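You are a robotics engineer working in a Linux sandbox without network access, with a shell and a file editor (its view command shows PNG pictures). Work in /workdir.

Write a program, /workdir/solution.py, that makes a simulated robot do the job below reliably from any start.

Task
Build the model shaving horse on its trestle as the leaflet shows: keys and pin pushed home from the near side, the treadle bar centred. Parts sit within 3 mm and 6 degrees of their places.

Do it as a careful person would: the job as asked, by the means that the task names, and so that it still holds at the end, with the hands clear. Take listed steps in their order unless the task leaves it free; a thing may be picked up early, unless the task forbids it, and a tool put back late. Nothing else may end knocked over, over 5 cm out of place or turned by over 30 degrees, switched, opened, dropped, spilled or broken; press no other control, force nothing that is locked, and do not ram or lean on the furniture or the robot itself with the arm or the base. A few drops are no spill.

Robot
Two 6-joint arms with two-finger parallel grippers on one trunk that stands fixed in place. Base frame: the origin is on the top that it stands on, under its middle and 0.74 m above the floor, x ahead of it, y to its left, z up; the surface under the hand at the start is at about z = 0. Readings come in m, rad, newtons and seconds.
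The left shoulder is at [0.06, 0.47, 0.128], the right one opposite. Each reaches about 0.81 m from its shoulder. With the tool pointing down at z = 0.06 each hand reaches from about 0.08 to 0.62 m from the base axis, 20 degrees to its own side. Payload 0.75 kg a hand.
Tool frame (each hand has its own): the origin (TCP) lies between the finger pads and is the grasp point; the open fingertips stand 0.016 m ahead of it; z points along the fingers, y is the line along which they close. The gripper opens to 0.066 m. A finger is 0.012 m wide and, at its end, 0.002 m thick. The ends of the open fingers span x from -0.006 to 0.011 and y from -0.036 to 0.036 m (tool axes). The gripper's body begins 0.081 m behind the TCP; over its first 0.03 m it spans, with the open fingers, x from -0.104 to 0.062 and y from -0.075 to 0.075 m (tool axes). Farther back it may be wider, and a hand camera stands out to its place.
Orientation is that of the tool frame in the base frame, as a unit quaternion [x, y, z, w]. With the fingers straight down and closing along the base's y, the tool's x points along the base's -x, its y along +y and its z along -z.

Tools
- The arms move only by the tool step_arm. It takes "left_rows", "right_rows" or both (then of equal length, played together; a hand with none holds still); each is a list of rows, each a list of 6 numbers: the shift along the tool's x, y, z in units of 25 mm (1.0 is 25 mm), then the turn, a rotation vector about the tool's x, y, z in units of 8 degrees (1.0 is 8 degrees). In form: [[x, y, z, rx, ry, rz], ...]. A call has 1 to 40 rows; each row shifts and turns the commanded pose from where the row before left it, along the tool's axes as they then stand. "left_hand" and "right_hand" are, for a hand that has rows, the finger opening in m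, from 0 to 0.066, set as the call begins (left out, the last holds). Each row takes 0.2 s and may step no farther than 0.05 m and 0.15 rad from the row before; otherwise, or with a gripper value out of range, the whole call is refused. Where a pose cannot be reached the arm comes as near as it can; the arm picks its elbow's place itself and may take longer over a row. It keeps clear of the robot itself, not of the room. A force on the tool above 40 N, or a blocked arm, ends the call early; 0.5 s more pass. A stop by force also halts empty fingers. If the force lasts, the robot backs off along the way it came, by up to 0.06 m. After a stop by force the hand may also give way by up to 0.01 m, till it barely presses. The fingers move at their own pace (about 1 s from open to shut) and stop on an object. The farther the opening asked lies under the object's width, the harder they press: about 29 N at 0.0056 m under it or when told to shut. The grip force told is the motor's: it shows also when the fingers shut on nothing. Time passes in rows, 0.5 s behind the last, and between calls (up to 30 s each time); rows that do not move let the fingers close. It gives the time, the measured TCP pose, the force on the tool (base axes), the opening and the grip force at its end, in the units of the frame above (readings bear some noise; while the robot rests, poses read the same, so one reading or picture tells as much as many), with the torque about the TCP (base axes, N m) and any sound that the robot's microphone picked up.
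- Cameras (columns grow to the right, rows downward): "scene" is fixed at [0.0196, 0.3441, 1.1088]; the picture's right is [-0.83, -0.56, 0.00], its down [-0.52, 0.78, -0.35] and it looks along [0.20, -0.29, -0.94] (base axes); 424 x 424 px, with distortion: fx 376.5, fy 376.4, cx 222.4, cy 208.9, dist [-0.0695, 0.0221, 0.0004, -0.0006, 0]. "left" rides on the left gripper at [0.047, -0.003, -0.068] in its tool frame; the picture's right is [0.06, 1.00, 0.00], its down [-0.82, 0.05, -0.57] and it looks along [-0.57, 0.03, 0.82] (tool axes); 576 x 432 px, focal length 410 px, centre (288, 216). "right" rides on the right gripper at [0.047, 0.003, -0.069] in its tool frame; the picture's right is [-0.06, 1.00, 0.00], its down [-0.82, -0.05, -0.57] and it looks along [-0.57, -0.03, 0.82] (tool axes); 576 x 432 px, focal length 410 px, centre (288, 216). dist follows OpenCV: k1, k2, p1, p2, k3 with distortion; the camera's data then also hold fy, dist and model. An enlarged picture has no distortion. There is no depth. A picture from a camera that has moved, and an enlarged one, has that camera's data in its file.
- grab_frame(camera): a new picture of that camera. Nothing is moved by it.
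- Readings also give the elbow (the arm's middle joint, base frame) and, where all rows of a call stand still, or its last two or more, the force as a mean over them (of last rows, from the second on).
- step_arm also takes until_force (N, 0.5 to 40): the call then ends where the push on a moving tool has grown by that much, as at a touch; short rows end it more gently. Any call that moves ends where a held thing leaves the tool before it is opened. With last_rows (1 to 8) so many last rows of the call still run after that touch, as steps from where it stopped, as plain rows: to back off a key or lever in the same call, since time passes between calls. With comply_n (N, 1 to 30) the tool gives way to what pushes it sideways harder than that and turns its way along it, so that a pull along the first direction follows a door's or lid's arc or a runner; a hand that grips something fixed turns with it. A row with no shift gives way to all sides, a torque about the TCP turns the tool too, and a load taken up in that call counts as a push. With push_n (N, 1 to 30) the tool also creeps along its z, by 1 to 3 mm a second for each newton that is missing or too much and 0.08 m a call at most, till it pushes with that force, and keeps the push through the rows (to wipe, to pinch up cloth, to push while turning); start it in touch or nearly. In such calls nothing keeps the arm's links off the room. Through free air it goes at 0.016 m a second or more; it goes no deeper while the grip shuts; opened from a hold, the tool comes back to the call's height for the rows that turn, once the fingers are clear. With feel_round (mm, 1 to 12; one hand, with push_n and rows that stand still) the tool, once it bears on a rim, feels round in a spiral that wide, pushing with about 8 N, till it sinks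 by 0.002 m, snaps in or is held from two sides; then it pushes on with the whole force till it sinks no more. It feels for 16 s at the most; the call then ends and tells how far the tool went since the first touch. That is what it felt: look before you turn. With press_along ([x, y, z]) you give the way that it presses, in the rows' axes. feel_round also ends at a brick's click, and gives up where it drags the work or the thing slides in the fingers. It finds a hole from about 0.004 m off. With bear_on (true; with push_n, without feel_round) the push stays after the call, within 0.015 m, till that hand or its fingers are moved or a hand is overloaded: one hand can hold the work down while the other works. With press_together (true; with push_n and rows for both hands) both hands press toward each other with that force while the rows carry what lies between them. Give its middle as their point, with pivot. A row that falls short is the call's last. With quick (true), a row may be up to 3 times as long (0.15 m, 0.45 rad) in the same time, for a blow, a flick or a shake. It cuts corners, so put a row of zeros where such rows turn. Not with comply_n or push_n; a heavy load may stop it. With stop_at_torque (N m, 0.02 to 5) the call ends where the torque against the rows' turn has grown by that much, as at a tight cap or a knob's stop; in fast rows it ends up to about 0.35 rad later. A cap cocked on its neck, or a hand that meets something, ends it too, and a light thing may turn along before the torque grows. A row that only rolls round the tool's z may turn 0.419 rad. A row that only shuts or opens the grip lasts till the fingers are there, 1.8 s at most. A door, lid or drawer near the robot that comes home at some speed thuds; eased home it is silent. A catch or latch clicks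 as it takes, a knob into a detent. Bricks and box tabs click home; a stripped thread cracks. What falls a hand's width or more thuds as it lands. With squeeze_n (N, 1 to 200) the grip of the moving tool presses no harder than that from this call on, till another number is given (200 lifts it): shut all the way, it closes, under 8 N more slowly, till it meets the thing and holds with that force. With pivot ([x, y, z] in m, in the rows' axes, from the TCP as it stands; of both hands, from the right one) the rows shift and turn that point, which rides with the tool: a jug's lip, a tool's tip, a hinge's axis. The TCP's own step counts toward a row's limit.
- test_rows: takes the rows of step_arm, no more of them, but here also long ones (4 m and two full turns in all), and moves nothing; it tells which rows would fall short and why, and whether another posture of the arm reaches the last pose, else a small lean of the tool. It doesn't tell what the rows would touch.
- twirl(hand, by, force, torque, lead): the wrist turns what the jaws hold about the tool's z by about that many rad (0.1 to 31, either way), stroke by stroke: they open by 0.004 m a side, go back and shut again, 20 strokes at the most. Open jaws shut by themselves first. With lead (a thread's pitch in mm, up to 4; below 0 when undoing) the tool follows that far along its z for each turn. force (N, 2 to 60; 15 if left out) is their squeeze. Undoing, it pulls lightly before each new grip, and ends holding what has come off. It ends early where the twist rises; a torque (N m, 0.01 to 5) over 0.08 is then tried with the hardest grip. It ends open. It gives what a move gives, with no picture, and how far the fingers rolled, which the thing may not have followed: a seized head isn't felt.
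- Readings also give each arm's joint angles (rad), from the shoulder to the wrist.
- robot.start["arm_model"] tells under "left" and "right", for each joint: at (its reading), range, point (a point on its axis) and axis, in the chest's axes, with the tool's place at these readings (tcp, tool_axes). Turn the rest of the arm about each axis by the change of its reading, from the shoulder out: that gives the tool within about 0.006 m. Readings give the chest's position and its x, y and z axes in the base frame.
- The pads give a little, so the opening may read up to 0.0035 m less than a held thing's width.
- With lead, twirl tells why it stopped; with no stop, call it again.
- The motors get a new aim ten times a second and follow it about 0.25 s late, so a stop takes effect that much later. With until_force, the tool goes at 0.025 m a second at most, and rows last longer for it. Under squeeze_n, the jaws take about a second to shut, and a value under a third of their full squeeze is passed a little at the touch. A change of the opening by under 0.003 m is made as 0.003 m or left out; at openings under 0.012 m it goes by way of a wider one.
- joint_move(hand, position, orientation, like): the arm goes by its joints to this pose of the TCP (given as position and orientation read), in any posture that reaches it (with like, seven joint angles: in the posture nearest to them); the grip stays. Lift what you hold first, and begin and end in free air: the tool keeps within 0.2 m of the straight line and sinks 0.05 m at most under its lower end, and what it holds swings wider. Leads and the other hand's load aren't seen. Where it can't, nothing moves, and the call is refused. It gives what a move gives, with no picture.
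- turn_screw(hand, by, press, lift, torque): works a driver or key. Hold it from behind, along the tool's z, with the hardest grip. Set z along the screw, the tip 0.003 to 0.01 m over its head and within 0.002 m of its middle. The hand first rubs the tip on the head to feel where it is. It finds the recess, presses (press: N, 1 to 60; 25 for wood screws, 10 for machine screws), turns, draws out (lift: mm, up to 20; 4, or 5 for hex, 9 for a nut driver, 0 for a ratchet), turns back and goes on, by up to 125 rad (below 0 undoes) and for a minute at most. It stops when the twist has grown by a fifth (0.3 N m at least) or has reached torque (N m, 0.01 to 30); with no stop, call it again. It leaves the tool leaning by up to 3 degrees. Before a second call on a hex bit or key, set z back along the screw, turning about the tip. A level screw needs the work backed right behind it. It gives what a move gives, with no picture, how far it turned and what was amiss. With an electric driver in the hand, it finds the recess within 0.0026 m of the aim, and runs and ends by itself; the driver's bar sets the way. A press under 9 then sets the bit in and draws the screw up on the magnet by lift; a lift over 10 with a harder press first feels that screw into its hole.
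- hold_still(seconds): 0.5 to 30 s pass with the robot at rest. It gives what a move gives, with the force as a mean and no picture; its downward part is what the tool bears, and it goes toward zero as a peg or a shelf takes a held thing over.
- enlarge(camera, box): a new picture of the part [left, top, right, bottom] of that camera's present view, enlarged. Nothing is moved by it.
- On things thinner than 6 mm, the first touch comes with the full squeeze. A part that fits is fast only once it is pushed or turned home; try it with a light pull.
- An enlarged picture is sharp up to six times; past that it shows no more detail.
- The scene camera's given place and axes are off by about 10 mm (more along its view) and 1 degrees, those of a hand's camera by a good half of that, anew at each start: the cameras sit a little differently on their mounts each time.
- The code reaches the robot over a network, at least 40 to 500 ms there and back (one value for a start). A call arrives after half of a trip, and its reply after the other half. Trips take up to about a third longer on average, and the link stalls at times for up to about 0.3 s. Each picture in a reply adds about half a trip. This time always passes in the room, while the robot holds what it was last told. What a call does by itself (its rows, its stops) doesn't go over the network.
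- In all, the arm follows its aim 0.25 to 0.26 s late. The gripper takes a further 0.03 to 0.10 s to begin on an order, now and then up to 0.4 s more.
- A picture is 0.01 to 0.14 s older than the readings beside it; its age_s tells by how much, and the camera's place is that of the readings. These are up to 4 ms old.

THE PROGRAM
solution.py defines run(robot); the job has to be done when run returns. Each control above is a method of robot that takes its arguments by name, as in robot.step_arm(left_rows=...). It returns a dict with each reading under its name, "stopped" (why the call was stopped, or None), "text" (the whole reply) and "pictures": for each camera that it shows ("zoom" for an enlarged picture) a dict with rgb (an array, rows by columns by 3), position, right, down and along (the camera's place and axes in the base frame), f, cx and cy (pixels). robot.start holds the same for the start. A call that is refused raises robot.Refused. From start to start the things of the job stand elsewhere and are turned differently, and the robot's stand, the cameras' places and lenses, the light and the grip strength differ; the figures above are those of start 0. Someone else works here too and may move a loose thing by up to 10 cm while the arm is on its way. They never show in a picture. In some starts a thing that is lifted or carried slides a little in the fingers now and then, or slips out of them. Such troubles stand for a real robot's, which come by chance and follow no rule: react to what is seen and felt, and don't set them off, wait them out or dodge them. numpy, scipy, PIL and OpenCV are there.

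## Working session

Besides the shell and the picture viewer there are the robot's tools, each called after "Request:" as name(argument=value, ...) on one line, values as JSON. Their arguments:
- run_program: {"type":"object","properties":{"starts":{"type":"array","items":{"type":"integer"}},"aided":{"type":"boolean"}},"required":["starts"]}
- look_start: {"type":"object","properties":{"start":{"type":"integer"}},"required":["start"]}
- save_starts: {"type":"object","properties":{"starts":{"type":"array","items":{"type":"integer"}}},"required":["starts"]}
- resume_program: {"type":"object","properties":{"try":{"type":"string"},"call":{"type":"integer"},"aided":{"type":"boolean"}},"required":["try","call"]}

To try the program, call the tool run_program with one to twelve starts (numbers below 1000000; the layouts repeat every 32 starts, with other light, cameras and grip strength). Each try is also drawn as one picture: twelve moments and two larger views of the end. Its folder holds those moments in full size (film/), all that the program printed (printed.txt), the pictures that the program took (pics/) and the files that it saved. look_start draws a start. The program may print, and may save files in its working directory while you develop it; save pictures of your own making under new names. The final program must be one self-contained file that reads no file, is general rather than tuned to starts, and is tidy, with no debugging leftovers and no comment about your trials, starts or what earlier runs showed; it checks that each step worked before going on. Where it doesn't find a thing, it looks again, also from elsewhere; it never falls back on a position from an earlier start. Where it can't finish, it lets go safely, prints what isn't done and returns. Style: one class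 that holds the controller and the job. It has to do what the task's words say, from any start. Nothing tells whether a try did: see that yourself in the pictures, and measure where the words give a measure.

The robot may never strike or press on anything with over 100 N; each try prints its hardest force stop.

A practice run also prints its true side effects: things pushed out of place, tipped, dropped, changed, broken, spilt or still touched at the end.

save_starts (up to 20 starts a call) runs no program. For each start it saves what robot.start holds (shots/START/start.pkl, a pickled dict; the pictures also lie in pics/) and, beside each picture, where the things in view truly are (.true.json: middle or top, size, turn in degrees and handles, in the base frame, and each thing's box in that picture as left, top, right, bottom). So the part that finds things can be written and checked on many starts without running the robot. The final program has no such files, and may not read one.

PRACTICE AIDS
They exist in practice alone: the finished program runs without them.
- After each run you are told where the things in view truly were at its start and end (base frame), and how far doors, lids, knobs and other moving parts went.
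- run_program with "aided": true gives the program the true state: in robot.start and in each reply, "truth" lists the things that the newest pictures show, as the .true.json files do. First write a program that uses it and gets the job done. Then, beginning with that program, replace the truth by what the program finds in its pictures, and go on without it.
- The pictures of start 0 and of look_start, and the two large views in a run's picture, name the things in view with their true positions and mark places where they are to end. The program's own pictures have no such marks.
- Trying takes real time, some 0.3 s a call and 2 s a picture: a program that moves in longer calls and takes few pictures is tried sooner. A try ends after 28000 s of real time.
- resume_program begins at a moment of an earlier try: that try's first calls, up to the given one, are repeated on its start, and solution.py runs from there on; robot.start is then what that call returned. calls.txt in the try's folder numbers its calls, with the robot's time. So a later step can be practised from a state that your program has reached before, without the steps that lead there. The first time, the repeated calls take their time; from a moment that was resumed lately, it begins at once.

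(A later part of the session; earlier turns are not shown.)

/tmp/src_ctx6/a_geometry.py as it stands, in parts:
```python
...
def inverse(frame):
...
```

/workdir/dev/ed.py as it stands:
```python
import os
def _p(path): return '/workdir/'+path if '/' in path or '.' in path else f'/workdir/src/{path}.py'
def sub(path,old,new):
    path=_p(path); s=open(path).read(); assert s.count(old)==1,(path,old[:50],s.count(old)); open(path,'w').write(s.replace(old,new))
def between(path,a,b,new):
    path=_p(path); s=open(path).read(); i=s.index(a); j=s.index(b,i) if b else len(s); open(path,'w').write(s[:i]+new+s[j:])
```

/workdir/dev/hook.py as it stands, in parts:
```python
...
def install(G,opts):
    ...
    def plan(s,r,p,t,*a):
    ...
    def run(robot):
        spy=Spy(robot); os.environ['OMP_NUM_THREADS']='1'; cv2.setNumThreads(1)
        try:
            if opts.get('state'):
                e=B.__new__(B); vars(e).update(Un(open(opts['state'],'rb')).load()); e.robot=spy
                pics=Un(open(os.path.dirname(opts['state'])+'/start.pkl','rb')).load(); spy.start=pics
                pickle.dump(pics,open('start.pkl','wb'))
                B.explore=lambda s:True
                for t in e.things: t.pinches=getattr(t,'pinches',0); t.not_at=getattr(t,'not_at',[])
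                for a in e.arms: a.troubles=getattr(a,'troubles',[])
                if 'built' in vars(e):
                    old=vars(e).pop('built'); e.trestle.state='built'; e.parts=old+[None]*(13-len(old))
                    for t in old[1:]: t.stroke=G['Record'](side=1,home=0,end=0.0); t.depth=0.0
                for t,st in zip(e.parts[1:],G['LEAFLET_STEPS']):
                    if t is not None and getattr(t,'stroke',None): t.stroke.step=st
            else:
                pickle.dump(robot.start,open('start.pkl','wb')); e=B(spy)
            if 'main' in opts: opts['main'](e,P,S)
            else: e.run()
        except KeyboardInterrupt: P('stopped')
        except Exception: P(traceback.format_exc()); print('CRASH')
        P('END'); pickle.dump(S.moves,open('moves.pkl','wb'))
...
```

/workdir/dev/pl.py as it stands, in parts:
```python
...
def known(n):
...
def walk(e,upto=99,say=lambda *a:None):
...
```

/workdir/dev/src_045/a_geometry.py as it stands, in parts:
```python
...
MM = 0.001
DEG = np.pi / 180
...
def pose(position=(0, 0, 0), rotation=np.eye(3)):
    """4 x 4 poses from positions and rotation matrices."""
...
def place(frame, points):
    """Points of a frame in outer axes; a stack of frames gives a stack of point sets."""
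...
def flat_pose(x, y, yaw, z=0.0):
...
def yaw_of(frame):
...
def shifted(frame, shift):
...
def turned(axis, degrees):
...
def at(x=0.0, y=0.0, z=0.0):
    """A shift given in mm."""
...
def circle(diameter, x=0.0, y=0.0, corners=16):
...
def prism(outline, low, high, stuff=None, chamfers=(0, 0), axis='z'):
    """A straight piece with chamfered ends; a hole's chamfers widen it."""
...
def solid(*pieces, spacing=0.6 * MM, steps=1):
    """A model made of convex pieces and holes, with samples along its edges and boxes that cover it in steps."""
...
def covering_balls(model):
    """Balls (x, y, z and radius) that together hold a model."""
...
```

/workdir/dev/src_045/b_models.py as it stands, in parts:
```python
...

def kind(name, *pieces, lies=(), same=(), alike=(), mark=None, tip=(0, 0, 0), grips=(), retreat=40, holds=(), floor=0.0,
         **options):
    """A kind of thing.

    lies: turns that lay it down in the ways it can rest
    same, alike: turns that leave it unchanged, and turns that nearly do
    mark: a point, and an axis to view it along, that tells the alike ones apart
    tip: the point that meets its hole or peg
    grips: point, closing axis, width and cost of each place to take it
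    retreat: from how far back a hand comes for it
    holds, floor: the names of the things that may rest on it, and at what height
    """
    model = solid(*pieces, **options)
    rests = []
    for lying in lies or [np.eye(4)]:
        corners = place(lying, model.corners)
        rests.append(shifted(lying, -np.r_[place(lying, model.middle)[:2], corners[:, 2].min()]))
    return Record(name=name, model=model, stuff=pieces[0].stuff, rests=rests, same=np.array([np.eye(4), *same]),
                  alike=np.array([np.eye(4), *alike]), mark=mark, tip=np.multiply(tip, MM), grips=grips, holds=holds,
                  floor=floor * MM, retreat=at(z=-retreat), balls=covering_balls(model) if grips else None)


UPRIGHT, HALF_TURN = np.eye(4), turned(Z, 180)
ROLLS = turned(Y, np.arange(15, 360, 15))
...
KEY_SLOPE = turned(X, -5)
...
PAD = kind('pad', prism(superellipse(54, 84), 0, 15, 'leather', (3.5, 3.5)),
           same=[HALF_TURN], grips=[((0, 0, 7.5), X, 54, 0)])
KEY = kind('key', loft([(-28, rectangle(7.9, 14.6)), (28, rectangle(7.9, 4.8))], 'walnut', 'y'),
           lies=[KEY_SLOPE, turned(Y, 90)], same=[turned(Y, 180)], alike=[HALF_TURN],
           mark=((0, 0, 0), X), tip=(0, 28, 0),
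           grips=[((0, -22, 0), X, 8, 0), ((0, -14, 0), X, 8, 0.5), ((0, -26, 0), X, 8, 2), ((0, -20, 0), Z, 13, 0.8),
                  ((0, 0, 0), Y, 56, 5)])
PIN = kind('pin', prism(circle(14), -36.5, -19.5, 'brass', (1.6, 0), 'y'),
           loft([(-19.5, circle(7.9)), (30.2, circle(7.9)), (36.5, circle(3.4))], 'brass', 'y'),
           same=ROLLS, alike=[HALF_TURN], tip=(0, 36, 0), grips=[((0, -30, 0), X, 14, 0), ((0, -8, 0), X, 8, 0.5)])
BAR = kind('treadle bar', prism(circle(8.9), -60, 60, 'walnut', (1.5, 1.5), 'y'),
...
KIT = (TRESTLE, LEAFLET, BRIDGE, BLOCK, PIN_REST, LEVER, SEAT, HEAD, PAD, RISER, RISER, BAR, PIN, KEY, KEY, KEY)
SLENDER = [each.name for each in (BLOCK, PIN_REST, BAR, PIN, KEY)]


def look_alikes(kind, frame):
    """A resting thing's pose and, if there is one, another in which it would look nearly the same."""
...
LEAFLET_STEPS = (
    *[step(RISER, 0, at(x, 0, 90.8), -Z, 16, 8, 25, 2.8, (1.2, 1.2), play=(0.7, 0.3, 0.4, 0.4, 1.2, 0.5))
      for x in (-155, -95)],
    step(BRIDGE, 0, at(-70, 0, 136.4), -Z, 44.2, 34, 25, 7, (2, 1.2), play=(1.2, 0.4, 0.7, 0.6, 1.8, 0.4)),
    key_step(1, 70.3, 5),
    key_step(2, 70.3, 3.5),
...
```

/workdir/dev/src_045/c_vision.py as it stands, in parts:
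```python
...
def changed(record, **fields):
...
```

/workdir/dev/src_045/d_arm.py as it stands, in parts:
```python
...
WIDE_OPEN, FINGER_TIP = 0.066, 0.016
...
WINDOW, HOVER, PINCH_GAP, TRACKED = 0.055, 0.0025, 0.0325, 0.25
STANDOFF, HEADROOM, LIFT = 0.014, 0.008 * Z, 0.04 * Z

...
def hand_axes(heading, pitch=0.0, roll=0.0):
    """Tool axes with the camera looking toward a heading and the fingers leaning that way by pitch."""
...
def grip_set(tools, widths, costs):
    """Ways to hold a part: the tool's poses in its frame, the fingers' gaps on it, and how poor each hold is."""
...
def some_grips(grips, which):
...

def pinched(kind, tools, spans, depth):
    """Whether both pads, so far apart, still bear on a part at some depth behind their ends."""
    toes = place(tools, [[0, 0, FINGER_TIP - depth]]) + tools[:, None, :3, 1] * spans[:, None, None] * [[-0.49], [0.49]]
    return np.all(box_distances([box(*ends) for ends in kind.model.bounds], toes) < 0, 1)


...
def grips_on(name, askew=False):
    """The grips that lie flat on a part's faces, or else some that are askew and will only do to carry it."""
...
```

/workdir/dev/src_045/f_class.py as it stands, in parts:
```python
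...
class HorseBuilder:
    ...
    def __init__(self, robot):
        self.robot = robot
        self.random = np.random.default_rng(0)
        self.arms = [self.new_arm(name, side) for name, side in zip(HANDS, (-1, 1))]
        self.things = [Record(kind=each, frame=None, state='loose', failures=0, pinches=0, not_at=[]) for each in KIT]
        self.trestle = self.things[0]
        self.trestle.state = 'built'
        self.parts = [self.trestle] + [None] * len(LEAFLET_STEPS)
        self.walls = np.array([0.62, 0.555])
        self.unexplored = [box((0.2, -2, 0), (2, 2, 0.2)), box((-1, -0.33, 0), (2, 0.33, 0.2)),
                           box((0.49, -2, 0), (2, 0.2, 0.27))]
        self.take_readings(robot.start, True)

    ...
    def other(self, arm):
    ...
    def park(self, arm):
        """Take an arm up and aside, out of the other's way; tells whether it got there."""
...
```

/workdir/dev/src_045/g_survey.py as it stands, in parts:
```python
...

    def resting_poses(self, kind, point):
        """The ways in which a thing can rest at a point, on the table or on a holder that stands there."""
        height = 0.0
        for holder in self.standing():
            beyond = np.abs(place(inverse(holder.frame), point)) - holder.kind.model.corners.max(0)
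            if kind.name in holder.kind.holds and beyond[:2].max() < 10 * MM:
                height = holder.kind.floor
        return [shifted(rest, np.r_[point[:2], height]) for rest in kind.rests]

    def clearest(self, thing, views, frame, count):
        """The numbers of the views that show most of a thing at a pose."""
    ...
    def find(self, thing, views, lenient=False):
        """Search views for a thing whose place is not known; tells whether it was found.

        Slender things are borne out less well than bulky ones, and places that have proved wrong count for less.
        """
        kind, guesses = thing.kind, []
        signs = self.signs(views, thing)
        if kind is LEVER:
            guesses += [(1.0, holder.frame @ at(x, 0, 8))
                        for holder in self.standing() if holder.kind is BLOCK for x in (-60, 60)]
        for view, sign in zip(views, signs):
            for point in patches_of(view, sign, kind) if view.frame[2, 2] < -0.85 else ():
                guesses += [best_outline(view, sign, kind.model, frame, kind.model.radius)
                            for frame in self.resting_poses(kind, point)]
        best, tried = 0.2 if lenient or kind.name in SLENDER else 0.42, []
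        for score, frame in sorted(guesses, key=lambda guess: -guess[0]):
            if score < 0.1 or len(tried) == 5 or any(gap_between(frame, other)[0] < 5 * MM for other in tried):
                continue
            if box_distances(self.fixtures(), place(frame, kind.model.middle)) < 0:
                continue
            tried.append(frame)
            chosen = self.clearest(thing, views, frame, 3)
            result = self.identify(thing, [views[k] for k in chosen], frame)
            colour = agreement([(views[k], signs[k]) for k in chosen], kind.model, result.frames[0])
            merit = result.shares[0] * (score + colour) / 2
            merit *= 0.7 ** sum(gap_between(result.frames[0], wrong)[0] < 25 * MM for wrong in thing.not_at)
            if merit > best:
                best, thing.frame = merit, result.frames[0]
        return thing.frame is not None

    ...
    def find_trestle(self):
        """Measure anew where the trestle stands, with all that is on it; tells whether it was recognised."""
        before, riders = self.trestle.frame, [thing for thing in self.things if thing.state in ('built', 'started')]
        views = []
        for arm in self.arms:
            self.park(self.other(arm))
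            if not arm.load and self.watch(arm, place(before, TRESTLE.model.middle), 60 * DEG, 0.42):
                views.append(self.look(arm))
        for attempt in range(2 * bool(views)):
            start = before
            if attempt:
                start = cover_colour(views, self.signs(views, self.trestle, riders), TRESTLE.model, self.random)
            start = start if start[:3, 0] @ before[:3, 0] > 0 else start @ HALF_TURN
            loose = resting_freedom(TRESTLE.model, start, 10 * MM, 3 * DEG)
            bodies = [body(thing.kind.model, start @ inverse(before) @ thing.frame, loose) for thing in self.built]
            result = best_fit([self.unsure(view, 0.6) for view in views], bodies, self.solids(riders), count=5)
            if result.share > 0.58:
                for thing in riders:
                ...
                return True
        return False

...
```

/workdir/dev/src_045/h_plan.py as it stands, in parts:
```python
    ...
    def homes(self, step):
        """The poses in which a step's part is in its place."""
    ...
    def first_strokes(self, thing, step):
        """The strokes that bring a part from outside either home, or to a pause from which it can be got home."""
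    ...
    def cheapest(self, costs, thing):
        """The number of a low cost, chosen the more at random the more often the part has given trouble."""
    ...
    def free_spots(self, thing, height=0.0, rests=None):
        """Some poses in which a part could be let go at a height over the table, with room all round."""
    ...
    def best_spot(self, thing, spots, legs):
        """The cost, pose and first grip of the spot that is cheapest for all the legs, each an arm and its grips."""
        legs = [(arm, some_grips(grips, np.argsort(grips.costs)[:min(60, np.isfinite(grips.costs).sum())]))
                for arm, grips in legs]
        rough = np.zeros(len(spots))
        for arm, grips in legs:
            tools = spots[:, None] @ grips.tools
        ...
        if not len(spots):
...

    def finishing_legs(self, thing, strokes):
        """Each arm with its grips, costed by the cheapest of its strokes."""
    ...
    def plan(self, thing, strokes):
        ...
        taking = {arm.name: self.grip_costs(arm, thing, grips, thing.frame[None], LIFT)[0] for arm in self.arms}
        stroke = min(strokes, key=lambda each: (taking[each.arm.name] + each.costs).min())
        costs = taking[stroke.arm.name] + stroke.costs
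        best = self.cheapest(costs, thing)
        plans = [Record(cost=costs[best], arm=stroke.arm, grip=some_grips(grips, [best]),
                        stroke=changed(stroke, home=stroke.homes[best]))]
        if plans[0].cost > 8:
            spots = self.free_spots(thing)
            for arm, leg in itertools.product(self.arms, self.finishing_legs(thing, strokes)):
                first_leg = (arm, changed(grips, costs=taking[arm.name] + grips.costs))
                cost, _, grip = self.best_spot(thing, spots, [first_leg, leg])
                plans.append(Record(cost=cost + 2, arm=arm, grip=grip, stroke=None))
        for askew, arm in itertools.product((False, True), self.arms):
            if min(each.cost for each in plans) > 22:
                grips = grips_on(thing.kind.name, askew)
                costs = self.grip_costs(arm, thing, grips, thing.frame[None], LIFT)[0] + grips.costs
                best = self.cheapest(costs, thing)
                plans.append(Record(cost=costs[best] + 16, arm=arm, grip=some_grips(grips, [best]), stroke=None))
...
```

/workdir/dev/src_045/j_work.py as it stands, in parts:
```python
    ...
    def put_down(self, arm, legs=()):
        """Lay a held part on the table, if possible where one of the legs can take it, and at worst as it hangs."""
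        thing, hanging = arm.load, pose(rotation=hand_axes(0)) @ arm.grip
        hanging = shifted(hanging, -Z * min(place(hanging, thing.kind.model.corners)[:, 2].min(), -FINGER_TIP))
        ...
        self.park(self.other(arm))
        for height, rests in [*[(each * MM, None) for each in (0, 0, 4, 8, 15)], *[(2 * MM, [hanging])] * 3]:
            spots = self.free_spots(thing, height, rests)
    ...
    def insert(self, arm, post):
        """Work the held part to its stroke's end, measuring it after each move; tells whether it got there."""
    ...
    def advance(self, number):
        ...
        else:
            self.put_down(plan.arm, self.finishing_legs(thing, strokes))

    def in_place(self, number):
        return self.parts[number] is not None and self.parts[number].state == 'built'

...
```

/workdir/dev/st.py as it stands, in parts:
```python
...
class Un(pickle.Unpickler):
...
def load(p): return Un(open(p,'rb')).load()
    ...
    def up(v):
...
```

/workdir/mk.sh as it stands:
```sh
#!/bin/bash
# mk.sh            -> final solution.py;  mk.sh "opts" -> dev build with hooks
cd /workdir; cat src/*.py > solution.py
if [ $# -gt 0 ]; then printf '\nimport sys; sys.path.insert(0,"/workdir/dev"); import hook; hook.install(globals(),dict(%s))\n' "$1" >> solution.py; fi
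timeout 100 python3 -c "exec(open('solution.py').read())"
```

```bash
cd /workdir && cat > /tmp/t3.py <<'EOF'
import sys; sys.path.insert(0,'/workdir/dev')
from ed import *
A,B,C,C2,D,F,G,H,I,J='a_geometry b_models c_vision c_vision2 d_arm f_class g_survey h_plan i_measure j_work'.split()
between(B,'def kind(name','UPRIGHT, HALF_TURN','''def set_down(model, turns):
    """The poses of a model, turned in some ways, with its middle over the origin and its lowest point at z = 0."""
    return [shifted(each, -np.r_[place(each, model.middle)[:2], place(each, model.corners)[:, 2].min()])
            for each in turns]


def kind(name, *pieces, lies=(), lands=(), same=(), alike=(), mark=None, tip=(0, 0, 0), grips=(), retreat=40, holds=(),
         floor=0.0, **options):
    """A kind of thing.

    lies, lands: turns that lay it down in the ways it can rest, and in the ways it might also end up after a fall
    same, alike: turns that leave it unchanged, and turns that nearly do
    mark: a point, and an axis to view it along, that tells the alike ones apart
    tip: the point that meets its hole or peg
    grips: point, closing axis, width and cost of each place to take it
    retreat: from how far back a hand comes for it
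    holds, floor: the names of the things that may rest on it, and at what height
    """
    model = solid(*pieces, **options)
    return Record(name=name, model=model, stuff=pieces[0].stuff, rests=set_down(model, lies or [np.eye(4)]),
                  odd_rests=set_down(model, lands), same=np.array([np.eye(4), *same]),
                  alike=np.array([np.eye(4), *alike]), mark=mark, tip=np.multiply(tip, MM), grips=grips, holds=holds,
                  floor=floor * MM, retreat=at(z=-retreat), balls=covering_balls(model) if grips else None)


''')
sub(B,'''           same=[HALF_TURN], grips=[((0, 0, 7.5), X, 54, 0)])
''','''           *[prism(circle(8.4, x), 0, 9, None, (1.4, 0)) for x in (-14, 14)],
           same=[HALF_TURN], alike=[at(z=15) @ turned(Y, 180)], grips=[((0, 0, 7.5), X, 54, 0)])
''')
sub(B,'lies=[KEY_SLOPE, turned(Y, 90)], same','lies=[KEY_SLOPE, turned(Y, 90)], lands=[turned(X, 90)], same')
sub(B,'''           same=ROLLS, alike=[HALF_TURN], tip=(0, 36, 0), grips''','''           lands=[turned(X, 90)], same=ROLLS, alike=[HALF_TURN], tip=(0, 36, 0),
           grips''')
sub(B,'''BAR, PIN, KEY)]
''','''BAR, PIN, KEY)]
# Let go on its end at one of these slants, a pad that was upside down falls right side up.
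PAD_SLANTS = set_down(PAD.model, turned(X, [-72, -66, -60, 60, 66, 72]))
''')
sub(D,'''def pinched(''','''def short_list(grips):
    """The cheapest grips of all, and the cheapest for each width and bearing of the hand."""
    order = np.argsort(grips.costs)[:np.isfinite(grips.costs).sum()]
    bearings = np.c_[grips.widths / MM, grips.tools[:, :3, 1], 5 * grips.tools[:, :3, 2]][order].round().astype(int)
    return some_grips(grips, np.union1d(order[:50], order[np.unique(bearings, axis=0, return_index=True)[1]]))


def pinched(''')
sub(H,'''        legs = [(arm, some_grips(grips, np.argsort(grips.costs)[:min(60, np.isfinite(grips.costs).sum())]))
                for arm, grips in legs]
        rough = np.zeros(len(spots))
''','''        legs, rough = [(arm, short_list(grips)) for arm, grips in legs], np.zeros(len(spots))
''')
between(H,'        stroke = min(strokes, key=lambda each: (taking','        for askew, arm in','''        stroke = min(strokes, key=lambda each: (taking[each.arm.name] + each.costs).min())
        unavoidable = max(min(each.costs.min() for each in strokes) - 4, 0)
        costs = taking[stroke.arm.name] + stroke.costs - unavoidable
        best = self.cheapest(costs, thing)
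        plans = [Record(cost=costs[best], arm=stroke.arm, grip=some_grips(grips, [best]),
                        stroke=changed(stroke, home=stroke.homes[best]))]
        if plans[0].cost > 8:
            spots = self.free_spots(thing)
            choices = [[leg] for leg in self.finishing_legs(thing, strokes)]
            if thing.kind is PAD and thing.frame[2, 2] < 0:
                spots, choices = self.free_spots(thing, TIPPING_HEIGHT, PAD_SLANTS), [[]]
            for arm, more in itertools.product(self.arms, choices):
                first_leg = (arm, changed(grips, costs=taking[arm.name] + grips.costs))
                cost, _, grip = self.best_spot(thing, spots, [first_leg, *more])
                plans.append(Record(cost=cost + 2 - unavoidable, arm=arm, grip=grip, stroke=None))
''')
sub(D,'STANDOFF, HEADROOM, LIFT = 0.014, 0.008 * Z, 0.04 * Z','STANDOFF, TIPPING_HEIGHT, HEADROOM, LIFT = 0.014, 0.004, 0.008 * Z, 0.04 * Z')
between(J,'        thing, hanging = arm.load','        self.park(self.other(arm))\n        for height','''        thing, grips = arm.load, grips_on(arm.load.kind.name)
        held = (arm, grip_set([inverse(arm.grip)], [arm.width], [0.0]))
        hanging = pose(rotation=hand_axes(0)) @ arm.grip
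        hanging = shifted(hanging, -Z * min(place(hanging, thing.kind.model.corners)[:, 2].min(), -FINGER_TIP))
        tries = [(each * MM, None) for each in (0, 0, 4, 8, 15)] + [(2 * MM, [hanging])] * 3
        if thing.kind is PAD and arm.grip[2, 2] > 0:
            tries = [(each * TIPPING_HEIGHT, PAD_SLANTS) for each in (1, 2, 3)] + tries
''')
sub(J,'for height, rests in [*[(each * MM, None) for each in (0, 0, 4, 8, 15)], *[(2 * MM, [hanging])] * 3]:','for height, rests in tries:')
sub(J,'''            self.put_down(plan.arm, self.finishing_legs(thing, strokes))
''','''            self.put_down(plan.arm, self.finishing_legs(thing, strokes))
            thing.relays += 1
            thing.failures += thing.relays > 2
''')
sub(F,'''        self.things = [Record(kind=each, frame=None, state='loose', failures=0, pinches=0, not_at=[]) for each in KIT]''',
'''        self.things = [Record(kind=each, frame=None, state='loose', failures=0, relays=0, pinches=0, not_at=[])
                       for each in KIT]''')
sub(G,'''    def resting_poses(self, kind, point):
        """The ways in which a thing can rest at a point, on the table or on a holder that stands there."""''',
'''    def resting_poses(self, kind, point, odd=False):
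        """The ways, odd ones too if wished, in which a thing can rest at a point, on the table or on a holder."""''')
sub(G,'for rest in kind.rests]\n\n    def clearest','for rest in kind.rests + odd * kind.odd_rests]\n\n    def clearest')
sub(G,'for frame in self.resting_poses(kind, point)]','for frame in self.resting_poses(kind, point, lenient)]')
sub('dev/hook.py',"t.not_at=getattr(t,'not_at',[])","t.not_at=getattr(t,'not_at',[]); t.relays=getattr(t,'relays',0)")
EOF
python3 /tmp/t3.py && ./mk.sh && cat > /tmp/q.py <<'EOF'
import sys; sys.path.insert(0,'/workdir/dev')
from pl import *
np.set_printoptions(precision=2,suppress=True)
def loop(e,th,fin):
  for it in range(4):
    t0=time.time(); p=e.plan(th,fin); print('plan',round(p.cost,1),p.arm.name,p.stroke and p.stroke.end, p.grip.tools[0][:3,3]*1000,(th.frame@p.grip.tools[0])[:3,2],p.grip.widths*1000,f'{time.time()-t0:.0f}s')
    if p.stroke: break
    over=th.kind is PAD and th.frame[2,2]<0
    held=(p.arm,grip_set(p.grip.tools,p.grip.widths,[0.0])); spots=e.free_spots(th,TIPPING_HEIGHT,PAD_SLANTS) if over else e.free_spots(th)
    for choices in ([[leg] for leg in e.finishing_legs(th,fin)],[[(a,grips_on(th.kind.name))] for a in e.arms],[[]]):
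        rs=[e.best_spot(th,spots,[held,*m]) for m in choices]; c,spot,_=min(rs,key=lambda r:r[0])
        if np.isfinite(c): break
    print('  ',[float(round(r[0],1)) for r in rs],spot[:3,3],round(yaw_of(spot)/DEG),spot[2,:3],(spot@p.grip.tools[0])[:3,2]); th.frame=flat_pose(*spot[:2,3],yaw_of(spot)) if over else spot
e=known(31); walk(e,9); st=LEAFLET_STEPS[9]
th=[t for t in e.things if t.kind is KEY and t.state=='loose'][0]
th.frame=flat_pose(0.452,-0.467,61*DEG)@KEY.rests[0]
fin=e.first_strokes(th,st)
for s in fin:
    if s.arm.name=='left': s.costs=s.costs+np.inf
loop(e,th,fin)
e=known(5); walk(e,9); th=[t for t in e.things if t.kind is KEY and t.state=='loose'][0]
print('standing key'); th.frame=flat_pose(0.42,-0.1,1)@KEY.odd_rests[0]; loop(e,th,e.first_strokes(th,st))
e=known(5); walk(e,6); th=[t for t in e.things if t.kind is PIN][0]
print('standing pin'); th.frame=flat_pose(0.42,-0.1,1)@PIN.odd_rests[0]; loop(e,th,e.first_strokes(th,LEAFLET_STEPS[6]))
e=known(5); walk(e,11); th=[t for t in e.things if t.kind is PAD][0]; fin=e.first_strokes(th,LEAFLET_STEPS[11])
for x,y,a in ((0.42,-0.13,0.5),(0.22,-0.17,2),(0.4,-0.3,1)):
    print('pad'); th.frame=flat_pose(x,y,a)@PAD.alike[1]; loop(e,th,fin)
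EOF
OMP_NUM_THREADS=1 timeout 500 python3 /tmp/q.py
```

```text
plan 17.1 right None [  0.   -23.7   12.89] [-0.04  0.02 -1.  ] [8.] 1s
   [0.4] [ 0.39 -0.3   0.  ] 109 [-0.   -0.09  1.  ] [-0.04 -0.01 -1.  ]
plan 17.1 right None [  0.   -23.7   12.89] [-0.04 -0.01 -1.  ] [8.] 1s
   [0.4] [ 0.45 -0.45  0.  ] 92 [-0.   -0.09  1.  ] [-0.04 -0.   -1.  ]
plan 17.1 right None [  0.   -23.7   12.89] [-0.04 -0.   -1.  ] [8.] 1s
   [0.4] [ 0.44 -0.45  0.  ] 99 [ 0.   -0.09  1.  ] [-0.04 -0.01 -1.  ]
plan 17.1 right None [  0.   -23.7   12.89] [-0.04 -0.01 -1.  ] [8.] 1s
   [0.4] [ 0.39 -0.27  0.  ] 86 [ 0.   -0.09  1.  ] [-0.04  0.   -1.  ]
standing key
plan 17.0 right None [ 0. -7. -0.] [ 0. -0. -1.] [8.] 1sTraceback (most recent call last):
  File "/tmp/q.py", line 22, in <module>
    print('standing key'); th.frame=flat_pose(0.42,-0.1,1)@KEY.odd_rests[0]; loop(e,th,e.first_strokes(th,st))
                                                                             ~~~~^^^^^^^^^^^^^^^^^^^^^^^^^^^^^
  File "/tmp/q.py", line 13, in loop
    print('  ',[float(round(r[0],1)) for r in rs],spot[:3,3],round(yaw_of(spot)/DEG),spot[2,:3],(spot@p.grip.tools[0])[:3,2]); th.frame=flat_pose(*spot[:2,3],yaw_of(spot)) if over else spot
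                                                  ~~~~^^^^^^
TypeError: 'NoneType' object is not subscriptable
```

```bash
cd /workdir && ls && wc -l src/*.py && diff <(cat dev/src_045/*.py) <(cat src/*.py) | head -300
```

```text
dev
ins
lg
mk.sh
mon.sh
ov
pic
pics
runs
shots
solution.py
src
start0
tail_pics
tr
   235 src/a_geometry.py
   158 src/b_models.py
   252 src/c_vision.py
   168 src/c_vision2.py
   236 src/d_arm.py
   301 src/f_class.py
   279 src/g_survey.py
   178 src/h_plan.py
   225 src/i_measure.py
   358 src/j_work.py
  2390 total
264,265c264,271
< def kind(name, *pieces, lies=(), same=(), alike=(), mark=None, tip=(0, 0, 0), grips=(), retreat=40, holds=(), floor=0.0,
<          **options):
---
> def set_down(model, turns):
>     """The poses of a model, turned in some ways, with its middle over the origin and its lowest point at z = 0."""
>     return [shifted(each, -np.r_[place(each, model.middle)[:2], place(each, model.corners)[:, 2].min()])
>             for each in turns]
> 
> 
> def kind(name, *pieces, lies=(), lands=(), same=(), alike=(), mark=None, tip=(0, 0, 0), grips=(), retreat=40, holds=(),
>          floor=0.0, **options):
268c274
<     lies: turns that lay it down in the ways it can rest
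---
>     lies, lands: turns that lay it down in the ways it can rest, and in the ways it might also end up after a fall
277,281c283,284
<     rests = []
<     for lying in lies or [np.eye(4)]:
<         corners = place(lying, model.corners)
<         rests.append(shifted(lying, -np.r_[place(lying, model.middle)[:2], corners[:, 2].min()]))
<     return Record(name=name, model=model, stuff=pieces[0].stuff, rests=rests, same=np.array([np.eye(4), *same]),
---
>     return Record(name=name, model=model, stuff=pieces[0].stuff, rests=set_down(model, lies or [np.eye(4)]),
>                   odd_rests=set_down(model, lands), same=np.array([np.eye(4), *same]),
327c330,331
<            same=[HALF_TURN], grips=[((0, 0, 7.5), X, 54, 0)])
---
>            *[prism(circle(8.4, x), 0, 9, None, (1.4, 0)) for x in (-14, 14)],
>            same=[HALF_TURN], alike=[at(z=15) @ turned(Y, 180)], grips=[((0, 0, 7.5), X, 54, 0)])
329c333
<            lies=[KEY_SLOPE, turned(Y, 90)], same=[turned(Y, 180)], alike=[HALF_TURN],
---
>            lies=[KEY_SLOPE, turned(Y, 90)], lands=[turned(X, 90)], same=[turned(Y, 180)], alike=[HALF_TURN],
335c339,340
<            same=ROLLS, alike=[HALF_TURN], tip=(0, 36, 0), grips=[((0, -30, 0), X, 14, 0), ((0, -8, 0), X, 8, 0.5)])
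---
>            lands=[turned(X, 90)], same=ROLLS, alike=[HALF_TURN], tip=(0, 36, 0),
>            grips=[((0, -30, 0), X, 14, 0), ((0, -8, 0), X, 8, 0.5)])
340a346,347
> # Let go on its end at one of these slants, a pad that was upside down falls right side up.
> PAD_SLANTS = set_down(PAD.model, turned(X, [-72, -66, -60, 60, 66, 72]))
828c835
< STANDOFF, HEADROOM, LIFT = 0.014, 0.008 * Z, 0.04 * Z
---
> STANDOFF, TIPPING_HEIGHT, HEADROOM, LIFT = 0.014, 0.004, 0.008 * Z, 0.04 * Z
1001a1009,1015
> def short_list(grips):
>     """The cheapest grips of all, and the cheapest for each width and bearing of the hand."""
>     order = np.argsort(grips.costs)[:np.isfinite(grips.costs).sum()]
>     bearings = np.c_[grips.widths / MM, grips.tools[:, :3, 1], 5 * grips.tools[:, :3, 2]][order].round().astype(int)
>     return some_grips(grips, np.union1d(order[:50], order[np.unique(bearings, axis=0, return_index=True)[1]]))
> 
> 
1047c1061,1062
<         self.things = [Record(kind=each, frame=None, state='loose', failures=0, pinches=0, not_at=[]) for each in KIT]
---
>         self.things = [Record(kind=each, frame=None, state='loose', failures=0, relays=0, pinches=0, not_at=[])
>                        for each in KIT]
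1395,1396c1410,1411
<     def resting_poses(self, kind, point):
<         """The ways in which a thing can rest at a point, on the table or on a holder that stands there."""
---
>     def resting_poses(self, kind, point, odd=False):
>         """The ways, odd ones too if wished, in which a thing can rest at a point, on the table or on a holder."""
1402c1417
<         return [shifted(rest, np.r_[point[:2], height]) for rest in kind.rests]
---
>         return [shifted(rest, np.r_[point[:2], height]) for rest in kind.rests + odd * kind.odd_rests]
1467c1482
<                             for frame in self.resting_poses(kind, point)]
---
>                             for frame in self.resting_poses(kind, point, lenient)]
1712,1714c1727
<         legs = [(arm, some_grips(grips, np.argsort(grips.costs)[:min(60, np.isfinite(grips.costs).sum())]))
<                 for arm, grips in legs]
<         rough = np.zeros(len(spots))
---
>         legs, rough = [(arm, short_list(grips)) for arm, grips in legs], np.zeros(len(spots))
1741c1754,1755
<         costs = taking[stroke.arm.name] + stroke.costs
---
>         unavoidable = max(min(each.costs.min() for each in strokes) - 4, 0)
>         costs = taking[stroke.arm.name] + stroke.costs - unavoidable
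1747c1761,1764
<             for arm, leg in itertools.product(self.arms, self.finishing_legs(thing, strokes)):
---
>             choices = [[leg] for leg in self.finishing_legs(thing, strokes)]
>             if thing.kind is PAD and thing.frame[2, 2] < 0:
>                 spots, choices = self.free_spots(thing, TIPPING_HEIGHT, PAD_SLANTS), [[]]
>             for arm, more in itertools.product(self.arms, choices):
1749,1750c1766,1767
<                 cost, _, grip = self.best_spot(thing, spots, [first_leg, leg])
<                 plans.append(Record(cost=cost + 2, arm=arm, grip=grip, stroke=None))
---
>                 cost, _, grip = self.best_spot(thing, spots, [first_leg, *more])
>                 plans.append(Record(cost=cost + 2 - unavoidable, arm=arm, grip=grip, stroke=None))
2113c2130,2132
<         thing, hanging = arm.load, pose(rotation=hand_axes(0)) @ arm.grip
---
>         thing, grips = arm.load, grips_on(arm.load.kind.name)
>         held = (arm, grip_set([inverse(arm.grip)], [arm.width], [0.0]))
>         hanging = pose(rotation=hand_axes(0)) @ arm.grip
2115c2134,2136
<         held, grips = (arm, grip_set([inverse(arm.grip)], [arm.width], [0.0])), grips_on(thing.kind.name)
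---
>         tries = [(each * MM, None) for each in (0, 0, 4, 8, 15)] + [(2 * MM, [hanging])] * 3
>         if thing.kind is PAD and arm.grip[2, 2] > 0:
>             tries = [(each * TIPPING_HEIGHT, PAD_SLANTS) for each in (1, 2, 3)] + tries
2117c2138
<         for height, rests in [*[(each * MM, None) for each in (0, 0, 4, 8, 15)], *[(2 * MM, [hanging])] * 3]:
---
>         for height, rests in tries:
2325a2347,2348
>             thing.relays += 1
>             thing.failures += thing.relays > 2
```

```bash
cd /workdir && cat src/h_plan.py
```

```text
    # ------------------------------------------------------------ choosing grips

    @staticmethod
    def ease(arm, tools, fitting=False):
        """The postures for stacks of tool poses, and for each stack a cost.

        That is endless out of reach, and high near joint limits and where the arm has had trouble before.
        """
        postures = joints_for(arm.chain, tools)
        room = np.minimum(joint_room(postures), 5 * (np.nan_to_num(wrist_radius(postures)) - 0.11)).min(0)
        smooth = np.abs(postures - postures[0]).max((0, -1)) < 0.9
        stretch = np.maximum(0.95 - postures[..., 2].min(0), 0)
        costs = 0.045 / (np.abs(room) + 0.005) + 1.2 * (1 + tools[0, ..., 2, 2]) + (12 if fitting else 3) * stretch ** 2
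        for trouble in arm.troubles:
            costs += 1.5 * np.exp(-np.sum((postures[0] - trouble) ** 2, -1) / 0.3 ** 2)
        return postures, np.where((room > 0.012) & smooth, costs, np.inf)

    def grip_costs(self, arm, thing, grips, frames, lead, fitting=False):
        """For each pose of a part and each grip, the cost of taking or leaving it there and carrying it by a lead."""
        tools, boxes = frames[:, None] @ grips.tools, self.obstacles([thing], fitting)
        table, chosen = np.full(tools.shape[:2], np.inf), tools[..., 2, 2] < 0.3
        chosen[chosen] = np.all(box_distances(boxes, place(tools[chosen], HAND_BALLS[[0, 6, 8, 10], :3])) > 0.018, -1)
        tools, widths = tools[chosen], np.broadcast_to(grips.widths, chosen.shape)[chosen]
        stages = np.stack([tools, tools @ thing.kind.retreat, shifted(tools, lead), shifted(tools, lead / 2)])
        postures, costs = self.ease(arm, stages, fitting)
        checks = ((0, False), (1, False), (0, True), (2, True), (3, True))
        for width, (stage, shut) in itertools.product(np.unique(widths), checks):
            balls = np.r_[HAND_BALLS, finger_balls(width if shut else opening_for(width))]
            which = np.isfinite(costs) & (widths == width)
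            rooms = free_room(arm.chain, postures[stage][which], balls, boxes)
            body_room, finger_room = rooms[:, :BODY_BALLS].min(1), rooms[:, BODY_BALLS:].min(1)
            room = np.minimum(body_room + 1.5 * MM * (min(thing.failures, 4) - 1), finger_room)
            costs[which] += (np.where(room > 0.5 * MM, 0.8 * MM / (np.abs(room) + 0.5 * MM), np.inf)
                             + np.maximum(8 * MM - body_room, 0) / (1.8 * MM))
        table[chosen] = costs + np.maximum(3 * MM - place(tools, FINGER_TIP * Z[None])[:, 0, 2], 0) / (2.5 * MM)
        return table

    def way_out(self, step, side):
        return -side * self.parts[step.on].frame[:3, :3] @ step.way

    def homes(self, step):
        """The poses in which a step's part is in its place."""
        return self.parts[step.on].frame @ step.seat @ step.kind.same

    def stroke(self, arm, thing, step, side, start, end, taking=0.0, grips=None):
        """A move of a part from one depth, or from outside, to another; with each grip's cost and best home pose."""
        grips, out = grips or grips_on(thing.kind.name), self.way_out(step, side)
        frames = shifted(self.homes(step), out * end)
        lead = out * (step.gate + STANDOFF - end) + HEADROOM if start is None else out * (start - end)
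        costs = self.grip_costs(arm, thing, grips, frames, lead, True) + grips.costs + taking
        if start is None and step.level:
            mouths = pose(place(frames, thing.kind.tip[None]) + out * (step.watched - step.gate))
            mouths = (inverse(frames[:, None] @ grips.tools @ arm.mount) @ mouths)[..., :3, 3]
            costs += 2 * (np.abs(mouths[..., 1]) > 0.46 * mouths[..., 2])
        return Record(arm=arm, step=step, side=side, end=end, table=costs, costs=costs.min(0), homes=costs.argmin(0))

    def first_strokes(self, thing, step):
        """The strokes that bring a part from outside either home, or to a pause from which it can be got home."""
        strokes = []
        for side in (1, -1) if step.kind is BAR else (1,):
            strokes += [self.stroke(arm, thing, step, side, None, 0.0) for arm in self.arms]
            for end in step.ends[1:] if step.kind is KEY else step.ends[1:][-1:]:
                rest = 220 * end if step.kind is KEY else min(
                    self.stroke(arm, thing, step, side, step.ends[1], 0.0).costs.min() for arm in self.arms)
                strokes += [self.stroke(arm, thing, step, side, None, end, rest + 1) for arm in self.arms]
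        return strokes

    def plan_onward(self, thing, step):
        """The plan to take a part that is partway in as far as one grip can."""
        strokes, grips, side = [], grips_on(thing.kind.name), thing.stroke.side
        frames = thing.frame @ inverse(step.kind.same[thing.stroke.home]) @ step.kind.same
        taking = {arm.name: self.grip_costs(arm, thing, grips, frames, np.zeros(3)) / 2 for arm in self.arms}
        for end in step.ends[(step.ends < thing.depth - 4 * MM) | (step.ends == 0)]:
            strokes += [self.stroke(arm, thing, step, side, thing.depth, end, taking[arm.name]) for arm in self.arms]
            if min(each.costs.min() for each in strokes) < 5:
                break
        stroke = min(strokes, key=lambda each: each.costs.min() + 100 * each.end)
        best = self.cheapest(stroke.costs, thing)
        thing.frame, thing.stroke = frames[stroke.homes[best]], changed(stroke, home=stroke.homes[best])
        return Record(cost=stroke.costs[best], arm=stroke.arm, grip=some_grips(grips, [best]), stroke=thing.stroke)

    def cheapest(self, costs, thing):
        """The number of a low cost, chosen the more at random the more often the part has given trouble."""
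        return np.argmin(costs + thing.failures * self.random.uniform(0, 0.5, len(costs)))

    def free_spots(self, thing, height=0.0, rests=None):
        """Some poses in which a part could be let go at a height over the table, with room all round."""
        kind, balls, count = thing.kind, thing.kind.balls, 12000
        rests = rests or np.concatenate([frame @ kind.same for rest in kind.rests for frame in look_alikes(kind, rest)])
        x, y, yaw = self.random.uniform((0.06, -0.5, -np.pi), (0.58, 0.5, np.pi), (count, 3)).T
        frames = pose(np.c_[x, y, np.full(count, height)], spin(Z, yaw)) @ self.random.choice(rests, count)
        room = box_distances(self.obstacles([thing])[1:], place(frames, balls[:, :3])) - balls[:, 3]
        return frames[room.min(1) > 12 * MM]

    def best_spot(self, thing, spots, legs):
        """The cost, pose and first grip of the spot that is cheapest for all the legs, each an arm and its grips."""
        legs, rough = [(arm, short_list(grips)) for arm, grips in legs], np.zeros(len(spots))
        for arm, grips in legs:
            tools = spots[:, None] @ grips.tools
            costs = np.full(tools.shape[:2], np.inf)
            level = (tools[..., 2, 2] < -0.3) & (place(tools, finger_balls(0.02)[:6, :3])[..., 2].min(-1) > -3 * MM)
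            costs[level] = self.ease(arm, tools[level][None])[1]
            rough = rough + (costs + grips.costs).min(1, initial=np.inf)
            spots, rough = spots[np.isfinite(rough)], rough[np.isfinite(rough)]
        if not len(spots):
            return np.inf, None, None
        spots = spots[np.argsort(rough + self.random.uniform(0, 0.8, len(rough)))[:150]]
        tables = [self.grip_costs(arm, thing, grips, spots, LIFT) + grips.costs for arm, grips in legs]
        totals = sum(table.min(1) for table in tables)
        best = totals.argmin()
        return totals[best], spots[best], some_grips(legs[0][1], [tables[0][best].argmin()])

    def finishing_legs(self, thing, strokes):
        """Each arm with its grips, costed by the cheapest of its strokes."""
        grips = grips_on(thing.kind.name)
        return [(arm, changed(grips, costs=np.min([each.costs for each in strokes if each.arm is arm], 0)))
                for arm in self.arms]

    def plan(self, thing, strokes):
        """The arm and grip to take a loose part with, and its stroke if it need not be laid down and taken anew."""
        grips = grips_on(thing.kind.name)
        taking = {arm.name: self.grip_costs(arm, thing, grips, thing.frame[None], LIFT)[0] for arm in self.arms}
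        stroke = min(strokes, key=lambda each: (taking[each.arm.name] + each.costs).min())
        unavoidable = max(min(each.costs.min() for each in strokes) - 4, 0)
        costs = taking[stroke.arm.name] + stroke.costs - unavoidable
        best = self.cheapest(costs, thing)
        plans = [Record(cost=costs[best], arm=stroke.arm, grip=some_grips(grips, [best]),
                        stroke=changed(stroke, home=stroke.homes[best]))]
        if plans[0].cost > 8:
            spots = self.free_spots(thing)
            choices = [[leg] for leg in self.finishing_legs(thing, strokes)]
            if thing.kind is PAD and thing.frame[2, 2] < 0:
                spots, choices = self.free_spots(thing, TIPPING_HEIGHT, PAD_SLANTS), [[]]
            for arm, more in itertools.product(self.arms, choices):
                first_leg = (arm, changed(grips, costs=taking[arm.name] + grips.costs))
                cost, _, grip = self.best_spot(thing, spots, [first_leg, *more])
                plans.append(Record(cost=cost + 2 - unavoidable, arm=arm, grip=grip, stroke=None))
        for askew, arm in itertools.product((False, True), self.arms):
            if min(each.cost for each in plans) > 22:
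                grips = grips_on(thing.kind.name, askew)
                costs = self.grip_costs(arm, thing, grips, thing.frame[None], LIFT)[0] + grips.costs
                best = self.cheapest(costs, thing)
                plans.append(Record(cost=costs[best] + 16, arm=arm, grip=some_grips(grips, [best]), stroke=None))
        return min(plans, key=lambda each: each.cost)

    def plan_drag(self, thing):
        """The cost, arm, tool pose on the part and shift with which to draw a flat part to where it can be taken."""
        model, balls, grips, count = thing.kind.model, thing.kind.balls, grips_on(thing.kind.name), 2500
        middle, floor = place(thing.frame, model.middle), place(thing.frame, model.corners)[:, 2].min()

        def tops(spots, margin):
            ring = spin(Z, np.arange(0, 360, 45) * DEG) @ X * margin
            return np.min([thickness(model, thing.frame, middle + Z, spots + aside) for aside in ring], 0)

        points = middle * [1, 1, 0] + self.random.uniform(-0.7, 0.7, (20 * count, 3)) * [model.radius, model.radius, 0]
        points = self.random.choice(points[tops(points, 2.5 * MM) > 5 * MM], count)
        rims = sum(tops(points, margin * MM) < 5 * MM for margin in (5, 8, 11))
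        heading, pitch, twist = self.random.uniform((0, 0, 0), (360, 48, 360), (count, 3)).T * DEG
        axes = hand_axes(heading, pitch) @ spin(Z, twist)
        toes = FINGER_TIP * axes[:, :, 2] - 5 * MM * np.clip(axes[:, 2:, 0] / 0.15, -1, 1) * axes[:, :, 0]
        tools = pose(points + np.outer(tops(points, 2.5 * MM) + floor, Z) - toes, axes)
        costs = 30 * length((points - middle)[:, :2], axis=1) + rims * (1 + 2 * np.abs(axes[:, 2, 0]))
        presses = grip_set(inverse(thing.frame) @ tools, np.zeros(count), costs)
        shifts = np.concatenate([spin(Z, np.arange(0, 360, 20) * DEG) @ X * far for far in (0.05, 0.09, 0.14)])
        swept = place(thing.frame, balls[:, :3]) + np.linspace(0, 1, 7)[:, None, None, None] * shifts[:, None]
        room = (box_distances(self.obstacles([thing])[1:], swept) - balls[:, 3]).min(2)
        shifts = shifts[room.min(0) > np.minimum(room[0], 10 * MM) - 1 * MM]
        frames, plans = shifted(thing.frame, np.r_[np.zeros((1, 3)), shifts]), []
        taking = np.min([self.grip_costs(arm, thing, grips, frames, LIFT) + grips.costs for arm in self.arms], (0, 2))
        for arm in self.arms:
            costs = self.grip_costs(arm, thing, presses, frames, LIFT)
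            costs = costs + costs[0] + presses.costs + taking[:, None]
            costs[0] = np.inf
            end, best = np.unravel_index(self.cheapest(costs.ravel(), thing), costs.shape)
            plans.append(Record(cost=costs[end, best], arm=arm, tool=presses.tools[best],
                                shift=(frames[end] - frames[0])[:3, 3]))
        return min(plans, key=lambda each: each.cost)
```

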